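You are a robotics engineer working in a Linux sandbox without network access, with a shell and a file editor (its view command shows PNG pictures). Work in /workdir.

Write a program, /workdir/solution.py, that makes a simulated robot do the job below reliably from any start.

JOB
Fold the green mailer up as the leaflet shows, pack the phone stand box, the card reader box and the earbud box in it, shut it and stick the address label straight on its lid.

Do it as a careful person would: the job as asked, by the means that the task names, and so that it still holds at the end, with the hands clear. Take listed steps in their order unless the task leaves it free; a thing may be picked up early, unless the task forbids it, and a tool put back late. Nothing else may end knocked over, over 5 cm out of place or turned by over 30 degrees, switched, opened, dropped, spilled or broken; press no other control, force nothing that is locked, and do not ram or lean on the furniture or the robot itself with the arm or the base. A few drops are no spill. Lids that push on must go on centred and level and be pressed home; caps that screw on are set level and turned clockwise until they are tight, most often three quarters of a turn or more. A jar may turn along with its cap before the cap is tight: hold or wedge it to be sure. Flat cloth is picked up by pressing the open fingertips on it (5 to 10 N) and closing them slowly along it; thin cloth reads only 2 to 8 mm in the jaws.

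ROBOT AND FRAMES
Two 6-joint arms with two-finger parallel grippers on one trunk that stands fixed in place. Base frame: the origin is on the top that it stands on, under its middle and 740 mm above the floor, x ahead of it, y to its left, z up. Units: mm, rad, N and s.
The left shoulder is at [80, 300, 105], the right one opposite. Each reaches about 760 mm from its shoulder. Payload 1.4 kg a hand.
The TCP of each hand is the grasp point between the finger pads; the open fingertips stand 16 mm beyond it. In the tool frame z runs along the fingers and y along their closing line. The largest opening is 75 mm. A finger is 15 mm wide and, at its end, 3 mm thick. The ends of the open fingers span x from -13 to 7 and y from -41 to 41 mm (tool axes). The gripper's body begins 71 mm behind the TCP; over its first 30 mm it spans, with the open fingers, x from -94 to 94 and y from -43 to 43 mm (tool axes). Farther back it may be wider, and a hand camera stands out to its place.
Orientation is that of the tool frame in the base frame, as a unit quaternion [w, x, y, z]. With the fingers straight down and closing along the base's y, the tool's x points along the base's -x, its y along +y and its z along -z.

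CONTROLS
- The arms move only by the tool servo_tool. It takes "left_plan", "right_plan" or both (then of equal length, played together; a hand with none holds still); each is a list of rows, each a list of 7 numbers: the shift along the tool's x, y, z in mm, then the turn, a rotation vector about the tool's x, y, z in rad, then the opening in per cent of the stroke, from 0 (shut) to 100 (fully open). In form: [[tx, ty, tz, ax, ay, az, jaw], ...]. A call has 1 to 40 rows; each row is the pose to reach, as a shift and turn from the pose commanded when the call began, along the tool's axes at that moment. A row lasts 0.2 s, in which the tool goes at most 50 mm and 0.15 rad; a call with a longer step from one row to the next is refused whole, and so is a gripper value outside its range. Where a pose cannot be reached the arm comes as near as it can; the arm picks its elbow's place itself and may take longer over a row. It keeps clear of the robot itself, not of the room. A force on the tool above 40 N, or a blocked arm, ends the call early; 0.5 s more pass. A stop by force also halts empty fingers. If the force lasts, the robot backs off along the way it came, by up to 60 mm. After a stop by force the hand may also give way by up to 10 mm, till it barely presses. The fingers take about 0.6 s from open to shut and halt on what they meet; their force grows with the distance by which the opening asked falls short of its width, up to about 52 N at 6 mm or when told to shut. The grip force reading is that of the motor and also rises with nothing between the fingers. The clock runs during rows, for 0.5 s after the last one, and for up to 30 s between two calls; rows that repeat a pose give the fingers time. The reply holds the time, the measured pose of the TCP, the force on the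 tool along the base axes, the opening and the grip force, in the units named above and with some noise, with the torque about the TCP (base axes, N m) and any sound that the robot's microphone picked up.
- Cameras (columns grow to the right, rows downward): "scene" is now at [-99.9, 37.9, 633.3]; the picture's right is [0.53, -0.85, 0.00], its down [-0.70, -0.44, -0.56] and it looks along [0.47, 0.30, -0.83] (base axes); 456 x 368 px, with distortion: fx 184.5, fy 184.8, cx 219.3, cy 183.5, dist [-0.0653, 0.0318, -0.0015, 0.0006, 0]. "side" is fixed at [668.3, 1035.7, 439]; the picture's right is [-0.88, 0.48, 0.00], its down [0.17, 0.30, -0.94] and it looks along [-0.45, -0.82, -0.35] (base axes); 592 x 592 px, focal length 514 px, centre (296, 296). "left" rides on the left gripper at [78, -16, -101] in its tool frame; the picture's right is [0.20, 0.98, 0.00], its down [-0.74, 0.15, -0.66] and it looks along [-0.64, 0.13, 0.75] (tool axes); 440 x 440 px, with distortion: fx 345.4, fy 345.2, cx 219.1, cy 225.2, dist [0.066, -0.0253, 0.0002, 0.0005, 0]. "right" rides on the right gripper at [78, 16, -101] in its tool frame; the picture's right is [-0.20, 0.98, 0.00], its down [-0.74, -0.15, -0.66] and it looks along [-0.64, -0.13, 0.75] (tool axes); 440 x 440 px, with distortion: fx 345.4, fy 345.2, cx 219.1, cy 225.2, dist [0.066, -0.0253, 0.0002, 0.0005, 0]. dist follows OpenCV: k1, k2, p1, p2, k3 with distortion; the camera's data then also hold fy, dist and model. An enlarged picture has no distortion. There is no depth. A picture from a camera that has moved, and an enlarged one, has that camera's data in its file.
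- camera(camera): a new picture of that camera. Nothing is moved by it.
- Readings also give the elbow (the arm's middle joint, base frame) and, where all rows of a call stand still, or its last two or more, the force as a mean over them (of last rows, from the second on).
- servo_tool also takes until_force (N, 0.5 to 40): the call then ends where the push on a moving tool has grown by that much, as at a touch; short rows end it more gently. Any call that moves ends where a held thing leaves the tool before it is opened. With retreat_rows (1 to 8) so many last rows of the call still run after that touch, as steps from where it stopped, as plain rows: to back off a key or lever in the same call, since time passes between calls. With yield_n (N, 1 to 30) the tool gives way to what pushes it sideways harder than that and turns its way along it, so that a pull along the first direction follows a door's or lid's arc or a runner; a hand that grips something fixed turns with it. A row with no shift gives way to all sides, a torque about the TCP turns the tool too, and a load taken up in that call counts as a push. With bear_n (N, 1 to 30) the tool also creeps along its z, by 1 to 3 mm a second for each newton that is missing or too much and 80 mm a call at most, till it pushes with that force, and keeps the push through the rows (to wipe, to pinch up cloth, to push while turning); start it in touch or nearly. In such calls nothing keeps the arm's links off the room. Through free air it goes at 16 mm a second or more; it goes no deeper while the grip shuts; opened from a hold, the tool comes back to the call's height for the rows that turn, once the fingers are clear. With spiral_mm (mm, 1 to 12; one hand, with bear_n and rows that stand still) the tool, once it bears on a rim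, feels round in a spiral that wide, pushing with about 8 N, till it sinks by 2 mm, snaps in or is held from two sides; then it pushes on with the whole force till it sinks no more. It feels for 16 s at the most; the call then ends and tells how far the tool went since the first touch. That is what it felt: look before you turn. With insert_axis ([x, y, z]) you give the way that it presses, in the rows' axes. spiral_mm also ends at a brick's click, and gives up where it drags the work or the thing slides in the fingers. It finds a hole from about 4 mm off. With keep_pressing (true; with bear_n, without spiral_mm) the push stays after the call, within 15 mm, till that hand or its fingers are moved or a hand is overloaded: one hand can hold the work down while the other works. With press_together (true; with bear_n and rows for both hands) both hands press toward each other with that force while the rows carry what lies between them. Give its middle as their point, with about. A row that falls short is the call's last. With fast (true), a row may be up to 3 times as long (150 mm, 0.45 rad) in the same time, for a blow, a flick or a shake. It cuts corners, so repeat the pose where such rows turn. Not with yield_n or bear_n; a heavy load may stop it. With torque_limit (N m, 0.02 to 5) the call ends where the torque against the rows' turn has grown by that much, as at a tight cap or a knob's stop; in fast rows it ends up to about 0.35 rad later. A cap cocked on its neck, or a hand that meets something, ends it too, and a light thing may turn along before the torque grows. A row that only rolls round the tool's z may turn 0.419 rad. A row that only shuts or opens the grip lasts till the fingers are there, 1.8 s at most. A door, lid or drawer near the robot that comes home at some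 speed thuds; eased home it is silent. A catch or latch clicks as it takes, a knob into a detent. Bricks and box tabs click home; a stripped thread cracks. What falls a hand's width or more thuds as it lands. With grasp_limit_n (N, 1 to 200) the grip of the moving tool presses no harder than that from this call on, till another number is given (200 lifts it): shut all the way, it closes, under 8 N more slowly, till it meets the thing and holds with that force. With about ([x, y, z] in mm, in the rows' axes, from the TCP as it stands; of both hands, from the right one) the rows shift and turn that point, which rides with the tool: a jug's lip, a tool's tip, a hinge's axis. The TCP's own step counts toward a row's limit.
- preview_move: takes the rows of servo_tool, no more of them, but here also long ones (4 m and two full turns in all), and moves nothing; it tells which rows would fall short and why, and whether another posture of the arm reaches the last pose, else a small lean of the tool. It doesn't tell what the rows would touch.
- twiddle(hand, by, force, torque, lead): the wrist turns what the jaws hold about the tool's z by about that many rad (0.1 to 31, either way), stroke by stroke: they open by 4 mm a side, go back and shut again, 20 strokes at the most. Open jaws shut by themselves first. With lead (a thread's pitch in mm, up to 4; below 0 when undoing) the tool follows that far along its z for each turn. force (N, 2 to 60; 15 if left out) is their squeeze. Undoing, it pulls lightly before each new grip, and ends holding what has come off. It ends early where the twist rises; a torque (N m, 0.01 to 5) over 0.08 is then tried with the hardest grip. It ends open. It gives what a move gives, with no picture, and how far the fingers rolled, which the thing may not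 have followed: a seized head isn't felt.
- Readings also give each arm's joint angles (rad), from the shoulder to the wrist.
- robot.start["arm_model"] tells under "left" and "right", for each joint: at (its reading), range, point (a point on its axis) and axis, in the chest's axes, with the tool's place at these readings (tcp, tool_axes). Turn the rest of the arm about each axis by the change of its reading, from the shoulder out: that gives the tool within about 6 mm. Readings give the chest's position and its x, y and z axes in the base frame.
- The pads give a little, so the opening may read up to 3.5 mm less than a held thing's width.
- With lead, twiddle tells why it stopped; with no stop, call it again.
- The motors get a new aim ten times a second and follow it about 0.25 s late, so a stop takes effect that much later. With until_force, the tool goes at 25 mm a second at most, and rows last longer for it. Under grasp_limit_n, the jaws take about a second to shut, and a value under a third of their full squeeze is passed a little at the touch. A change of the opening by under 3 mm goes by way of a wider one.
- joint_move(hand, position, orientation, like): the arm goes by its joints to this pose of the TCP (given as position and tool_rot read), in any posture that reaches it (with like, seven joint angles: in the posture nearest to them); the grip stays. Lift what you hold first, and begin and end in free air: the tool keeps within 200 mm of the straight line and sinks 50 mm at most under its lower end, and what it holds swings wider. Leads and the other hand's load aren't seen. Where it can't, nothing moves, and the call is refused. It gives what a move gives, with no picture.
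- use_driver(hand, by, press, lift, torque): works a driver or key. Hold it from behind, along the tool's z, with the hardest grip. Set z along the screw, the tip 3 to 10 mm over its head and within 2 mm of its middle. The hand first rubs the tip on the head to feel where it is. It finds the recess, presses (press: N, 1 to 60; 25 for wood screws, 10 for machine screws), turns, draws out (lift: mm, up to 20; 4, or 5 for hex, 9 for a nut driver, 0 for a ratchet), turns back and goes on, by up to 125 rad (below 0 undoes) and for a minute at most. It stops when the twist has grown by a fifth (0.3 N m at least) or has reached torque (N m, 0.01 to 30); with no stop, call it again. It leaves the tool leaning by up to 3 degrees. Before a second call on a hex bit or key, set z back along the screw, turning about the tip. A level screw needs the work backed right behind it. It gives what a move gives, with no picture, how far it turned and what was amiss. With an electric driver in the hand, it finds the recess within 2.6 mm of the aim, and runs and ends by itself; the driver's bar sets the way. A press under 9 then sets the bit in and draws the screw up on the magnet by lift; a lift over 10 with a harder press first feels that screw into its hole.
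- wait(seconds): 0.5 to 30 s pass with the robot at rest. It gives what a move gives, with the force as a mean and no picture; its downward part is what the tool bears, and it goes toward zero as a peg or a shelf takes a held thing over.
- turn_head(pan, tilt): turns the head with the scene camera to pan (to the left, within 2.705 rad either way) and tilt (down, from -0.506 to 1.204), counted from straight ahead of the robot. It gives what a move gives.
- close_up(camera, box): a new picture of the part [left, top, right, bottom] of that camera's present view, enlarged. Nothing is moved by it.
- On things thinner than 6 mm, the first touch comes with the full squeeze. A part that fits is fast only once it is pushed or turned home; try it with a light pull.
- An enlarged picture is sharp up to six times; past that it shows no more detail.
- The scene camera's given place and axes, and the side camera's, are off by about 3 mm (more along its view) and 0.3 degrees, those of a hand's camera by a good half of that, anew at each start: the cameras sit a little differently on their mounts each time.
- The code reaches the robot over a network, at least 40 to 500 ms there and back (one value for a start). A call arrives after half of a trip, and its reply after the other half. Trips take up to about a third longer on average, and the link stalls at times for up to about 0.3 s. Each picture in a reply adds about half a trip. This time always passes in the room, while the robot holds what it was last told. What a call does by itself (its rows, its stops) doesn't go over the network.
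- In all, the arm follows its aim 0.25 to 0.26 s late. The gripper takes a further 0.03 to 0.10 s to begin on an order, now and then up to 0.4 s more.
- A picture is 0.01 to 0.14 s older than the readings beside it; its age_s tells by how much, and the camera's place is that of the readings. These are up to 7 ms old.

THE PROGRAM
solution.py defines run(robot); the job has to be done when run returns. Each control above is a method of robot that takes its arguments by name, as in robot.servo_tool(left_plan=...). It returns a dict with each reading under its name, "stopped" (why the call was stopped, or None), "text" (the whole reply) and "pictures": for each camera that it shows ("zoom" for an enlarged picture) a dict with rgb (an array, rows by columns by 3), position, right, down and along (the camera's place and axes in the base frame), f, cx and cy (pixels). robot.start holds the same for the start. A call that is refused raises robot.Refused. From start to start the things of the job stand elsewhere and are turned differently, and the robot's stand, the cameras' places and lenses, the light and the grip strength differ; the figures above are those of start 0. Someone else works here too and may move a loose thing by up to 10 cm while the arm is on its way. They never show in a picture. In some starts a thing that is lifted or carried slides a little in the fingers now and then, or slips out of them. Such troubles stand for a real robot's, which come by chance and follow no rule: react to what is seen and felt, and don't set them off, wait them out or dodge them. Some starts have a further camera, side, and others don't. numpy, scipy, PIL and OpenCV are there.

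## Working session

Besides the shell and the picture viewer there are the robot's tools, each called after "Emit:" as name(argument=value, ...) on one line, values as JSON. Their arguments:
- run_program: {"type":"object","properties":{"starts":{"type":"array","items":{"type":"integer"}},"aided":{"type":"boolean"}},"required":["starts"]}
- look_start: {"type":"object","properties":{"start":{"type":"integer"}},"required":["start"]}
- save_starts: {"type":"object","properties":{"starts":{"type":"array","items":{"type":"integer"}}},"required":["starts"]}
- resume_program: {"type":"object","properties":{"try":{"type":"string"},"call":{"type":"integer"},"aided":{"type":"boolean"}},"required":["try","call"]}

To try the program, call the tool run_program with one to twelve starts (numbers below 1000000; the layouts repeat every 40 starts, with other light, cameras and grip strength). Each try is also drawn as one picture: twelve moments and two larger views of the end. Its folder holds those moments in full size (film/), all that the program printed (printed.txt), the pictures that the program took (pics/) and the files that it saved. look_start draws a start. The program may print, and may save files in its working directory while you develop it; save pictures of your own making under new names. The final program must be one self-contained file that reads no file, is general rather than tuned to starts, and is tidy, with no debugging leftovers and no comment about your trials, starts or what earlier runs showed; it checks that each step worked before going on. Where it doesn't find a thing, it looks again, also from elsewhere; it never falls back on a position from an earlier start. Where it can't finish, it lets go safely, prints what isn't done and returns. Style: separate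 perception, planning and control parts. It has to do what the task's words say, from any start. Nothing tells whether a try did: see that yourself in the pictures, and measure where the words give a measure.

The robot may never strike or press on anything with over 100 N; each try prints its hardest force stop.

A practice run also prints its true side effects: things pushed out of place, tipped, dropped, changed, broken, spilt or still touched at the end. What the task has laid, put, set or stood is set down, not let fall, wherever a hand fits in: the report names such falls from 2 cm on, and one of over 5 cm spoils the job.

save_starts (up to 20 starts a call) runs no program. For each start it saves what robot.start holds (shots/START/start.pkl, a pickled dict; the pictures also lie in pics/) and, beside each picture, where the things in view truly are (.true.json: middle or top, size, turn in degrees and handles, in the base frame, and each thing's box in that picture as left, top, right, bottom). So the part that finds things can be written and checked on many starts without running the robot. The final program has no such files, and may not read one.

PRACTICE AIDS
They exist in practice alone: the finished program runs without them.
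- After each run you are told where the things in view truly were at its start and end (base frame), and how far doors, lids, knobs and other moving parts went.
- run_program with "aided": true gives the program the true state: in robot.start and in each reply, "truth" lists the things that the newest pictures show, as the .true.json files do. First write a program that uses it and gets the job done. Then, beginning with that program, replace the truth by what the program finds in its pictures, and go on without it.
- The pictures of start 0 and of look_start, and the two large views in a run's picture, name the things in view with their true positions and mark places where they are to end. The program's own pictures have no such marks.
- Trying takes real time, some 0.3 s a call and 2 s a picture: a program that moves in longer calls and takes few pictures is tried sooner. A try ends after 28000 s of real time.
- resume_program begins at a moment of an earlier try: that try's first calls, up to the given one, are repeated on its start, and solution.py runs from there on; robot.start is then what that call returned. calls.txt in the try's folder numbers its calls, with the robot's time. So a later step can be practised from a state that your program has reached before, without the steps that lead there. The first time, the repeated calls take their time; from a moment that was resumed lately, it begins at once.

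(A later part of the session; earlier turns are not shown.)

View /workdir/m.png

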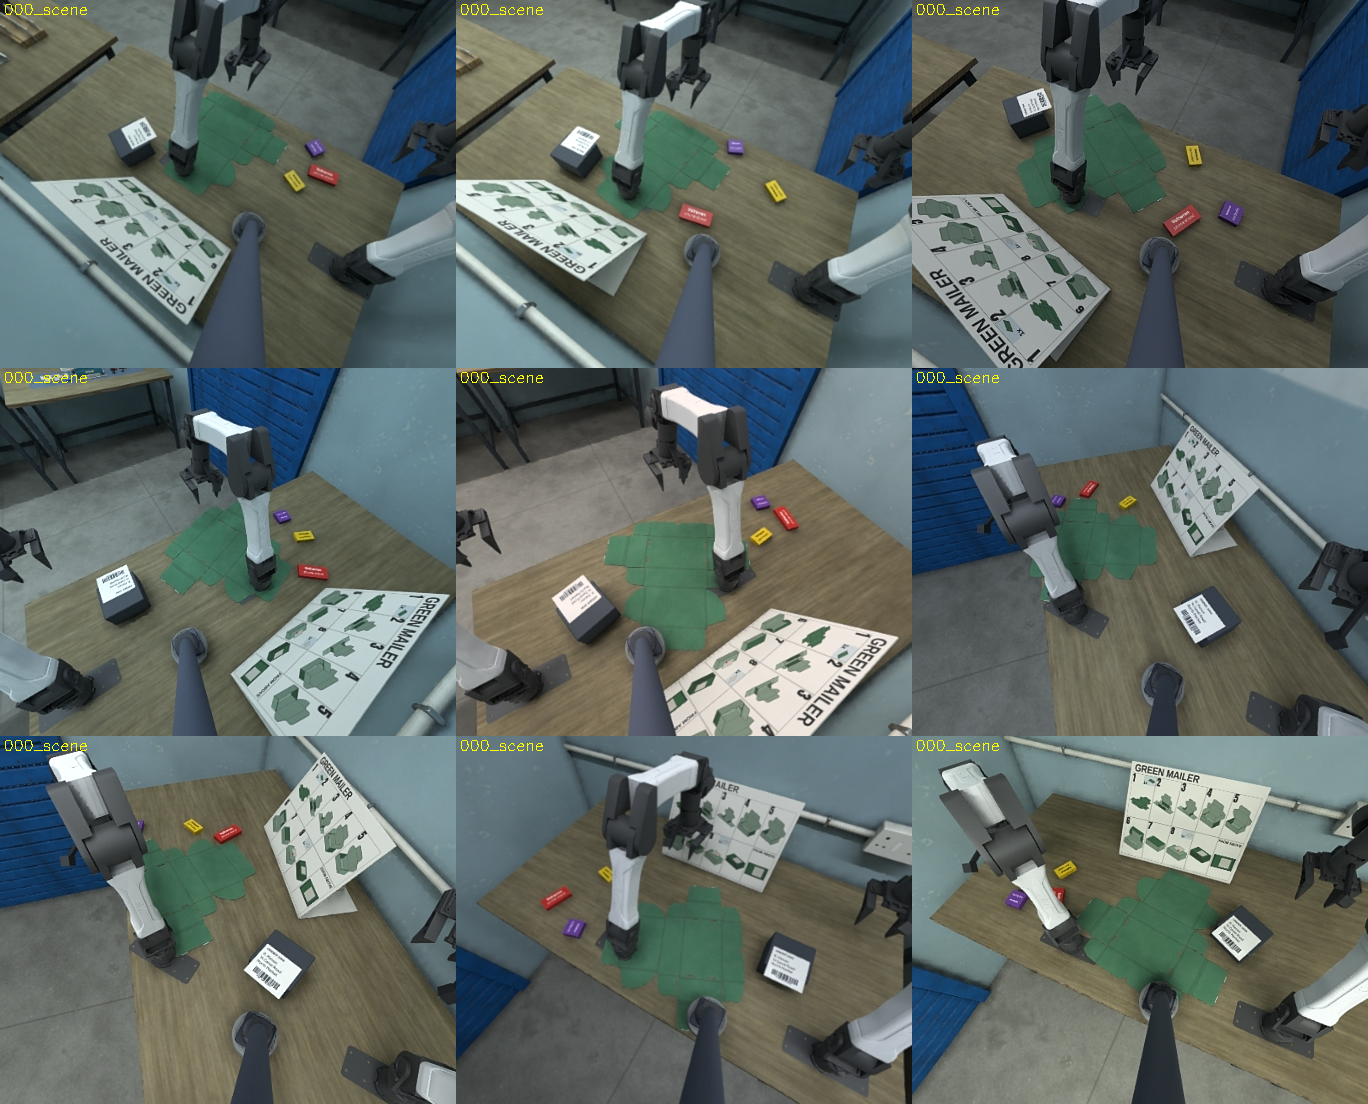

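```bash
cd /workdir; wc dev/*.py
```

```text
    28    102   1717 dev/dbg.py
    15     50   1069 dev/e.py
    28    102   1824 dev/lay.py
    64    223   3929 dev/lib.py
   128    456   6745 dev/lib0.py
    12     45    655 dev/mont.py
   157    797   5696 dev/p0_geom.py
   173   1162   8664 dev/p1_see.py
   112    833   5774 dev/p2_arm.py
    86    544   4215 dev/p2_old.py
   182    960   8198 dev/p3_ctl.py
   333   2249  17162 dev/p4_plan.py
   311   2197  16051 dev/p5_moves.py
   252   1774  12928 dev/p5_old.py
   286   2010  14765 dev/p5_v2.py
   198   1143  10167 dev/p6_v2.py
   213   1204  11172 dev/p6_work.py
    30     72   1552 dev/t1.py
    11     37    895 dev/t10.py
    13     36    800 dev/t11.py
    11     33    523 dev/t12.py
     7     33    362 dev/t13.py
    15     62    943 dev/t14.py
    12     46    531 dev/t15.py
    19     49   1119 dev/t2.py
    19     63   1290 dev/t3.py
    16     57    973 dev/t4.py
    38    152   2789 dev/t5.py
    40    150   2677 dev/t6.py
    16     82   1197 dev/t7.py
    13     69   1083 dev/t8.py
    11     33    660 dev/t9.py
    10     54    677 dev/tw.py
   214   1153  19123 dev/twin.py
    63    323   4712 dev/x.py
  3136  18355 172637 total
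```

```bash
cd /workdir; cat dev/p0_geom.py dev/p1_see.py dev/p2_arm.py
```

```text
import cv2
import numpy as np
from scipy.sparse.csgraph import dijkstra
from scipy.spatial.transform import Rotation

HANDS = ("left", "right")
EX, EY, EZ = np.eye(3)


# ----------------------------------------------------------------------------
# Geometry
# ----------------------------------------------------------------------------

def unit(v):
    v = np.asarray(v, float)
    return v / np.linalg.norm(v)


def rot(vector):
    """Rotation matrix of a rotation vector."""
    return cv2.Rodrigues(np.asarray(vector, float))[0]


def rotvec(R):
    return Rotation.from_matrix(R).as_rotvec()


def pose(R=np.eye(3), p=(0, 0, 0)):
    T = np.eye(4)
    T[:3, :3], T[:3, 3] = R, p
    return T


def inv(T):
    return pose(T[:3, :3].T, -T[:3, :3].T @ T[:3, 3])


def apply(T, points):
    return np.asarray(points, float) @ T[:3, :3].T + T[:3, 3]


def shift(v):
    return pose(p=v)


def turn_about(point, vector):
    """The motion that turns by a rotation vector about a point."""
    R = rot(vector)
    return pose(R, np.asarray(point, float) - R @ np.asarray(point, float))


def flat_pose(x, y, yaw, z=0.0):
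    return pose(rot(EZ * yaw), (x, y, z))


def yaw_of(T):
    return float(np.arctan2(T[1, 0], T[0, 0]))


def wrap(angle, period=2 * np.pi):
    return (angle + period / 2) % period - period / 2


def blend(A, B, t):
    return pose(A[:3, :3] @ rot(rotvec(A[:3, :3].T @ B[:3, :3]) * t), A[:3, 3] * (1 - t) + B[:3, 3] * t)


def gap(A, B):
    """Distance and angle between two poses."""
    return np.linalg.norm(A[:3, 3] - B[:3, 3]), np.linalg.norm(rotvec(A[:3, :3].T @ B[:3, :3]))


def axes(z, x=None, y=None):
    """Tool axes with the fingers along z and the tool's x or y as near as can be to the one given."""
    z = unit(z)
    if y is not None:
        x = unit(np.cross(y, z))
    y = unit(np.cross(z, x))
    return np.column_stack([np.cross(y, z), y, z])


def inside(polygon, xy):
    """Which of the points lie in the polygon."""
    a, b = polygon[:, None], np.roll(polygon, -1, 0)[:, None]
    x, y = xy[None, :, 0], xy[None, :, 1]
    spans = (a[..., 1] > y) != (b[..., 1] > y)
    rise = np.where(spans, b[..., 1] - a[..., 1], 1.0)
    return (spans & (x < a[..., 0] + (y - a[..., 1]) * (b[..., 0] - a[..., 0]) / rise)).sum(0) % 2 == 1


# ----------------------------------------------------------------------------
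# The mailer's die cut. Its frame: x towards the front wall, z up, origin under
# the floor's middle. Names end in + or - for the side of y they lie on.
# ----------------------------------------------------------------------------

CARD = 3.0
HALF_X, HALF_Y = 61.5, 103.0


class Panel:
    """A flat piece of the blank; the outline's closing edge is its crease."""

    def __init__(self, parent, pivot, axis, outline, creases=()):
        self.parent, self.axis = parent, np.array(axis, float)
        self.pivot = np.array([*pivot, CARD / 2])
        self.outline = np.array(outline, float)
        self.cuts = [(self.outline[i], self.outline[i + 1]) for i in range(len(outline) - 1) if i not in creases]


def die_cut():
    def both(half):
        return half + [(x, -y) for x, y in half[::-1]]

    def across(half):
        return half + [(-x, y) for x, y in half[::-1]]

    notch = [(126.5, 10), (122, 8.9), (118.5, 6), (116.5, 0), (118.5, -6), (122, -8.9), (126.5, -10)]
    corner = [(-285.5 - 22 * np.sin(a), 66 + 22 * np.cos(a)) for a in np.linspace(0, np.pi / 2, 5)]
    panels = {
        "floor": Panel(None, (0, 0), EZ, both([(-HALF_X, HALF_Y), (HALF_X, HALF_Y)]), creases=(0, 1, 2)),
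        "front": Panel("floor", (HALF_X, 0), -EY, [(HALF_X, 100), (126.5, 100)] + notch + [(126.5, -100), (HALF_X, -100)], (0, 9)),
        "back": Panel("floor", (-HALF_X, 0), EY, both([(-HALF_X, 100), (-128, 100)]), creases=(0, 1, 2)),
        "lid": Panel("back", (-128, 0), EY, both([(-128, 92.5), (-248.5, 92.5)]), creases=(0, 1, 2)),
        "tuck": Panel("lid", (-248.5, 0), EY, both([(-248.5, 88)] + corner)),
    }
    sides = {
        "front ear": ("front", 100, [(64.5, 100), (64.5, 155), (68, 158.5), (108, 158.5), (123, 133), (124, 100)], ()),
        "back ear": ("back", 100, [(-65, 100), (-65, 155), (-68.5, 158.5), (-110, 158.5), (-123.5, 134), (-125, 100)], ()),
        "outer": ("floor", HALF_Y, across([(63, HALF_Y), (63, 168)]), (1,)),
        "top": ("outer", 168, across([(60, 168), (60, 174.5)]), (0, 1, 2)),
        "inner": ("top", 174.5, across([(59.5, 174.5), (56.5, 240), (44, 240), (43, 243), (23, 243), (22, 240)]), (2, 3, 4, 6, 7, 8)),
        "wing": ("lid", 92.5, [(-131.5, 92.5), (-134, 104), (-143, 120), (-159, 136), (-181, 149), (-222.5, 149), (-241, 92.5)], ()),
    }
    for side, tag in ((1, "+"), (-1, "-")):
        for name, (parent, crease, outline, creases) in sides.items():
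            parent += tag if parent in sides else ""
            panels[name + tag] = Panel(parent, (0, side * crease), side * EX, [(x, side * y) for x, y in outline], creases)
    for x in (-32.5, 32.5):
        for y in (-97.5, 97.5):
            slot = np.array([(x - 13, y - 2.25), (x + 13, y - 2.25), (x + 13, y + 2.25), (x - 13, y + 2.25)])
            panels["floor"].cuts += [(slot[i], slot[i - 1]) for i in range(4)]
            SLOTS.append(slot)
    return panels


SLOTS = []
PANELS = die_cut()


def panel_poses(place, angles):
    """Each panel's pose, for the floor's pose and the creases' angles in degrees."""
    poses = {}
    for name, panel in PANELS.items():
        poses[name] = place if panel.parent is None else poses[panel.parent]
        if angles.get(name):
            poses[name] = poses[name] @ turn_about(panel.pivot, panel.axis * np.radians(angles[name]))
    return poses


# ----------------------------------------------------------------------------
# Perception
# ----------------------------------------------------------------------------

class View:
    """A picture with its camera."""

    def __init__(self, picture, correction=np.eye(4)):
        self.rgb = picture["rgb"]
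        R = np.column_stack([picture[k] for k in ("right", "down", "along")])
        self.pose = correction @ pose(Rotation.from_matrix(R).as_matrix(), picture["position"])
        self.f = np.array([picture["f"], picture.get("fy", picture["f"])])
        self.centre = np.array([picture["cx"], picture["cy"]]) - 0.5
        self.dist = np.array(picture.get("dist", [0.0] * 5), float)
        self.size = np.array(self.rgb.shape[1::-1])
        self._green = None
        self.blocked = np.zeros(self.rgb.shape[:2], np.uint8)

    def block(self, points, camera=None, margin=0):
        """Marks what lies behind the convex body with these corners as not to be trusted."""
        uv = self.project(points.reshape(-1, 3), camera)
        hull = cv2.convexHull(np.clip(uv[uv[:, 0] > -1e4], -3000, 3000).astype(np.int32)) if (uv[:, 0] > -1e4).any() else None
        if hull is not None:
            cv2.fillConvexPoly(self.blocked, hull, 1)
            cv2.polylines(self.blocked, [hull], True, 1, 1 + 2 * margin)

    def block_own_hand(self, mount, opening):
        """The same for the gripper that carries this camera at `mount` in its tool frame."""
        for side in (1, -1):
            finger = finger_points(opening, side)
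            for i in range(len(finger) - 1):
                self.block(finger[i:i + 2], mount, int(self.f[0] / 45))
        self.block(np.array([(x, y, z) for x in (-80, 10) for y in (-70, 70) for z in (-70, -90)]), mount, 4)

    @property
    def green(self):
        """How green each pixel is; about 0 for wood, grey and white, 0.2 for the card."""
        if self._green is None:
            r, g, b = cv2.split(cv2.GaussianBlur(self.rgb.astype(np.float32), (0, 0), 0.8))
            self._green = np.clip(np.minimum(g - r, 2.2 * (g - b)) / (r + g + b + 20), -0.02, 0.3)
        return self._green

    def project(self, points, camera=None):
        """Pixels of points; far outside the picture for those behind the camera."""
        q = apply(inv(self.pose if camera is None else camera), points)
        depth = np.maximum(q[..., 2], 1.0)
        x, y = q[..., 0] / depth, q[..., 1] / depth
        k1, k2, p1, p2, _ = self.dist
        r = np.minimum(x * x + y * y, 2.5)
        gain = 1 + k1 * r + k2 * r * r
        uv = np.stack([x * gain + 2 * p1 * x * y + p2 * (r + 2 * x * x),
                       y * gain + p1 * (r + 2 * y * y) + 2 * p2 * x * y], -1) * self.f + self.centre
        return np.where(q[..., 2:] > 1, uv, -1e4)

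    def shows(self, uv, margin=2):
        return ((uv >= margin) & (uv < self.size - 1 - margin)).all(-1)

    def sample(self, image, uv):
        uv = uv.astype(np.float32)
        return cv2.remap(image, uv[..., 0], uv[..., 1], cv2.INTER_LINEAR, borderMode=cv2.BORDER_REPLICATE)


def cut_samples(step=5.0):
    """Points along the blank's cut edges: panel names, flat places, outward normals."""
    names, places, normals = [], [], []
    for name, panel in PANELS.items():
        for a, b in panel.cuts:
            n = max(1, int(np.linalg.norm(b - a) / step))
            normal = unit([a[1] - b[1], b[0] - a[0]])
            probe = ((a + b) / 2 + normal * 0.5)[None]
            if inside(panel.outline, probe)[0] and not any(inside(slot, probe)[0] for slot in SLOTS):
                normal = -normal
            for t in (np.arange(n) + 0.5) / n:
                names.append(name)
                places.append([*(a + (b - a) * t), 0])
                normals.append([*normal, 0])
    return np.array(names), np.array(places), np.array(normals)


CUT_PANEL, CUT_PLACE, CUT_NORMAL = cut_samples()


def hidden_by_card(poses, eye, points, owners):
    """Which points are hidden from the eye by a panel other than their own."""
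    hidden = np.zeros(len(points), bool)
    for name, T in poses.items():
        back = inv(T)
        e, p = apply(back, eye) - EZ * CARD / 2, apply(back, points) - EZ * CARD / 2
        crossing = np.flatnonzero((e[2] * p[:, 2] < 0) & (np.abs(p[:, 2]) > 0.5) & (owners != name))
        if len(crossing):
            t = (e[2] / (e[2] - p[crossing, 2]))[:, None]
            hidden[crossing] |= inside(PANELS[name].outline, (e + t * (p[crossing] - e))[:, :2])
    return hidden


def place_samples(poses, names, flat):
    points = np.empty_like(flat)
    for name in set(names):
        mine = names == name
        points[mine] = apply(poses[name], flat[mine])
    return points


def match_edges(view, camera, poses, reach):
    """Pairs the visible cut edges with green-to-other steps up to `reach` mm away in the picture.

    Gives the panel names, flat places, found pixels, pixel normals and mm per pixel of the matches,
    and the panel names of all the samples that were looked for."""
    eye, flat = camera[:3, 3], CUT_PLACE.copy()
    facing = np.empty(len(flat))
    for name, T in poses.items():
        mine = CUT_PANEL == name
        to_eye = apply(inv(T), eye) - flat[mine] - EZ * CARD / 2
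        facing[mine] = to_eye[:, 2] / np.linalg.norm(to_eye, axis=1)
    flat[:, 2] = np.where(facing > 0, CARD, 0.0)
    points = place_samples(poses, CUT_PANEL, flat)
    uv = view.project(points, camera)
    keep = view.shows(uv, 4) & (np.abs(facing) > 0.12)
    keep[keep] = view.blocked[tuple(uv[keep, ::-1].astype(int).T)] == 0
    keep[keep] = ~hidden_by_card(poses, eye, points[keep], CUT_PANEL[keep])
    names, flat, uv, points = CUT_PANEL[keep], flat[keep], uv[keep], points[keep]
    if not len(names):
        return names, flat, uv, uv, np.zeros(0), names
    along = view.project(place_samples(poses, names, flat + np.cross(CUT_NORMAL[keep], EZ)), camera) - uv
    outward = view.project(place_samples(poses, names, flat + CUT_NORMAL[keep]), camera) - uv
    normal = along[:, ::-1] * [1, -1] / np.linalg.norm(along, axis=1)[:, None]
    normal *= np.sign((normal * outward).sum(1))[:, None]
    scale = np.linalg.norm(points - eye, axis=1) / view.f[0]
    span = np.maximum(reach / scale, 3.0)
    steps = np.arange(-np.ceil(span.max()) - 3, np.ceil(span.max()) + 4)
    line = uv[:, None] + steps[None, :, None] * normal[:, None]
    green = view.sample(view.green, line)
    drop = green[:, :-2] - green[:, 2:]
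    drop[(green[:, :-2] < 0.06) | ~view.shows(line[:, 1:-1], 1) | (view.sample(view.blocked, line[:, 1:-1]) > 0)] = 0
    offsets = steps[1:-1]
    score = drop * np.clip(1.3 - (offsets / span[:, None]) ** 2, 0, 1) * (np.abs(offsets) <= span[:, None])
    rows, best = np.arange(len(names)), np.clip(score.argmax(1), 1, len(offsets) - 2)
    a, b, c = (drop[rows, best + k] for k in (-1, 0, 1))
    offset = offsets[best] + np.clip(0.5 * (c - a) / np.maximum(2 * b - a - c, 1e-6), -1, 1)
    ok = score[rows, best] > 0.03
    return names[ok], flat[ok], (uv + offset[:, None] * normal)[ok], normal[ok], scale[ok], names


def fit_edges(views, model, sigma, reaches=(14, 9, 6, 4, 2.5, 2)):
    """Robust fit of a few numbers x, of spread sigma about zero, to the cut edges in the views.

    model(x) gives the views' cameras and the panels' poses. Returns x, its covariance, and for each
    panel how many edge samples were (met, looked for)."""
    sigma = np.asarray(sigma, float)
    x = np.zeros(len(sigma))
    for reach in reaches:
        cameras, poses = model(x)
        matches = [match_edges(view, camera, poses, reach) for view, camera in zip(views, cameras)]

        def misses(x):
            cameras, poses = model(x)
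            return np.concatenate([
                ((view.project(place_samples(poses, names, flat), camera) - uv) * normal).sum(1) * scale
                for view, camera, (names, flat, uv, normal, scale, _) in zip(views, cameras, matches)])

        start = misses(x)
        J = np.column_stack([(misses(x + d) - start) / 0.01 for d in np.diag(sigma) * 0.01])
        step = np.zeros(len(x))
        for width in (reach, reach / 2, reach / 4, reach / 4):
            weight = 1 / (1 + ((start + J @ step) / width) ** 2) ** 2 / 4
            H = J.T @ (J * weight[:, None]) + np.eye(len(x))
            step = -np.linalg.solve(H, J.T @ (weight * start) + x / sigma)
        x = x + step * sigma
    met = np.concatenate([m[0] for m in matches])[np.abs(start + J @ step) < 1.0]
    sought = np.concatenate([m[5] for m in matches])
    return x, np.linalg.inv(H) * np.outer(sigma, sigma), {n: ((met == n).sum(), (sought == n).sum()) for n in PANELS}


# ----------------------------------------------------------------------------
# The arms' model. Joint vectors and poses may be stacked along leading axes.
# ----------------------------------------------------------------------------

JOINTS = [0, 1, 3, 4, 5, 6]
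TIP = 16.0
FULL = 75.0
# Sections of a finger, from its tip back: z, least x, thickness.
FINGER = np.array([(TIP, -5, 3), (-5, -24, 7), (-30, -46, 16), (-42, -61, 21), (-54, -94, 25), (-66, -94, 25)])


def finger_points(opening, side):
    """Corner points of one finger in the tool frame, section by section."""
    return np.array([[(x, side * (opening / 2 + t), z) for x in (back, 7) for t in (0, thick)] for z, back, thick in FINGER])


def dot(a, b):
    return (a * b).sum(-1)


class Kinematics:
    """The chain as the readings give it, and the errors by which the true arm departs from it."""

    UPPER, FORE, CRANK, WRIST, HAND, ASIDE = 264.0, 245.0, 60.0, 74.0, 166.2, 44.0
    # Spread of: joint offsets, sag per N m, play with the last turn, play with gravity, camera shift, camera turn.
    SPREAD = np.concatenate([[.025, .03, .03, .05, .03, .03], [1e-5, .002, .002, .012, .015, .01], [.002] * 6,
                             [1e-5, 1e-5, 1e-5, .005, .004, .006], [1.5] * 3, [.003] * 3])

    def __init__(self, model, chest):
        self.rest = np.array(model["at"])[JOINTS]
        self.low, self.high = np.array(model["range"])[JOINTS].T
        self.base = np.array([*(np.array(model["point"][0]) + chest)[:2], model["point"][1][2] + chest[2]])
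        self.side = np.sign(self.base[1])
        self.errors = np.zeros(len(self.SPREAD))

    def chain(self, q):
        """The tool's pose, and each joint's place and axis."""
        q = np.asarray(q, float)
        a, b, c, d, e, f = np.moveaxis(q[..., None], -2, 0)
        out = np.cos(a) * EX - self.side * np.sin(a) * EY
        across = np.cross(EZ, out)

        def along(angle):
            return np.sin(angle) * out + np.cos(angle) * EZ

        under = along(b + c + d + np.pi / 2)
        shoulder = self.base + 20 * out
        elbow = shoulder + self.UPPER * along(b)
        wrist = elbow + self.FORE * along(b + c) - self.CRANK * along(b + c + np.pi / 2)
        centre = wrist + self.WRIST * along(b + c + d)
        z = np.sin(e) * along(b + c + d) - self.side * np.cos(e) * across
        x = np.cos(f) * under - self.side * np.sin(f) * np.cross(z, under)
        T = np.zeros(q.shape[:-1] + (4, 4))
        T[..., :3, :] = np.stack([x, np.cross(z, x), z, centre + self.HAND * z + self.ASIDE * x], -1)
        T[..., 3, 3] = 1
        places = np.stack([self.base + 0 * out, shoulder, elbow, wrist, centre, centre], -2)
        return T, places, np.stack([0 * out - self.side * EZ, across, across, across, -self.side * under, -self.side * z], -2)

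    def forward(self, q):
        return self.chain(q)[0]

    def solve(self, T):
        """The true joint angles that give a tool pose, and by how many mm it lies beyond reach."""
        x, z = T[..., :3, 0], T[..., :3, 2]
        centre = T[..., :3, 3] - self.HAND * z - self.ASIDE * x - self.base
        heading = np.arctan2(centre[..., 1], centre[..., 0])
        out = np.stack([np.cos(heading), np.sin(heading), 0 * heading], -1)
        pitch = np.arctan2(dot(z, out), z[..., 2]) % (2 * np.pi)
        under = np.cos(pitch)[..., None] * out - np.sin(pitch)[..., None] * EZ
        r = dot(centre, out) - 20 - self.WRIST * np.sin(pitch)
        h = centre[..., 2] - self.WRIST * np.cos(pitch)
        fore, span = np.hypot(self.FORE, self.CRANK), np.hypot(r, h)
        bend = np.arccos(np.clip((span ** 2 - self.UPPER ** 2 - fore ** 2) / (2 * self.UPPER * fore), -1, 1))
        b = np.arctan2(r, h) - np.arctan2(fore * np.sin(bend), self.UPPER + fore * np.cos(bend))
        c = bend + np.arctan2(self.CRANK, self.FORE)
        e = np.arccos(np.clip(-self.side * dot(z, np.cross(EZ, out)), -1, 1))
        f = np.arctan2(-self.side * dot(x, np.cross(z, under)), dot(x, under))
        return np.stack([-self.side * heading, b, c, pitch - b - c, e, f], -1), span - self.UPPER - fore

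    def gravity(self, q):
        """Rough torque of the arm's weight on each joint, N m."""
        T, places, turns = self.chain(q)
        masses = np.array([0, 1.2, 1.0, 0.45, 0.35, 0.7])
        centres = places.copy()
        centres[..., 1:3, :] = (places[..., 1:3, :] + places[..., 2:4, :]) / 2
        centres[..., 3, :] = places[..., 4, :]
        centres[..., 5, :] = T[..., :3, :] @ np.array([-38, 0, -90, 1])
        beyond = np.cumsum(masses[::-1])[::-1, None]
        lever = np.cumsum((centres * masses[:, None])[..., ::-1, :], -2)[..., ::-1, :] - beyond * places
        return 9.81e-3 * (turns[..., 1] * lever[..., 0] - turns[..., 0] * lever[..., 1])

    def departure(self, q, heading=0.0, errors=None, load=None):
        """True joint angles less the read ones; heading tells which way each joint last turned."""
        e = self.errors if errors is None else errors
        load = self.gravity(q) if load is None else load
        return e[:6] + e[6:12] * load + e[12:18] * heading + e[18:24] * np.tanh(load / 0.03)

    def true_pose(self, q, heading=0.0):
        return self.forward(q + self.departure(q, heading))

    def inverse(self, T):
        """The joint readings that put the true tool at T, or as near as the joints' ranges allow."""
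        true = self.solve(T)[0]
        return np.clip(true - self.departure(true - self.errors[:6]), self.low, self.high)

    def slack(self, T):
        """How far a pose lies within the joints' ranges and the arm's reach, rad."""
        true, beyond = self.solve(T)
        q = true - self.errors[:6]
        return np.minimum(np.minimum(q - self.low, self.high - q).min(-1), -(beyond + 8) / 100)
```

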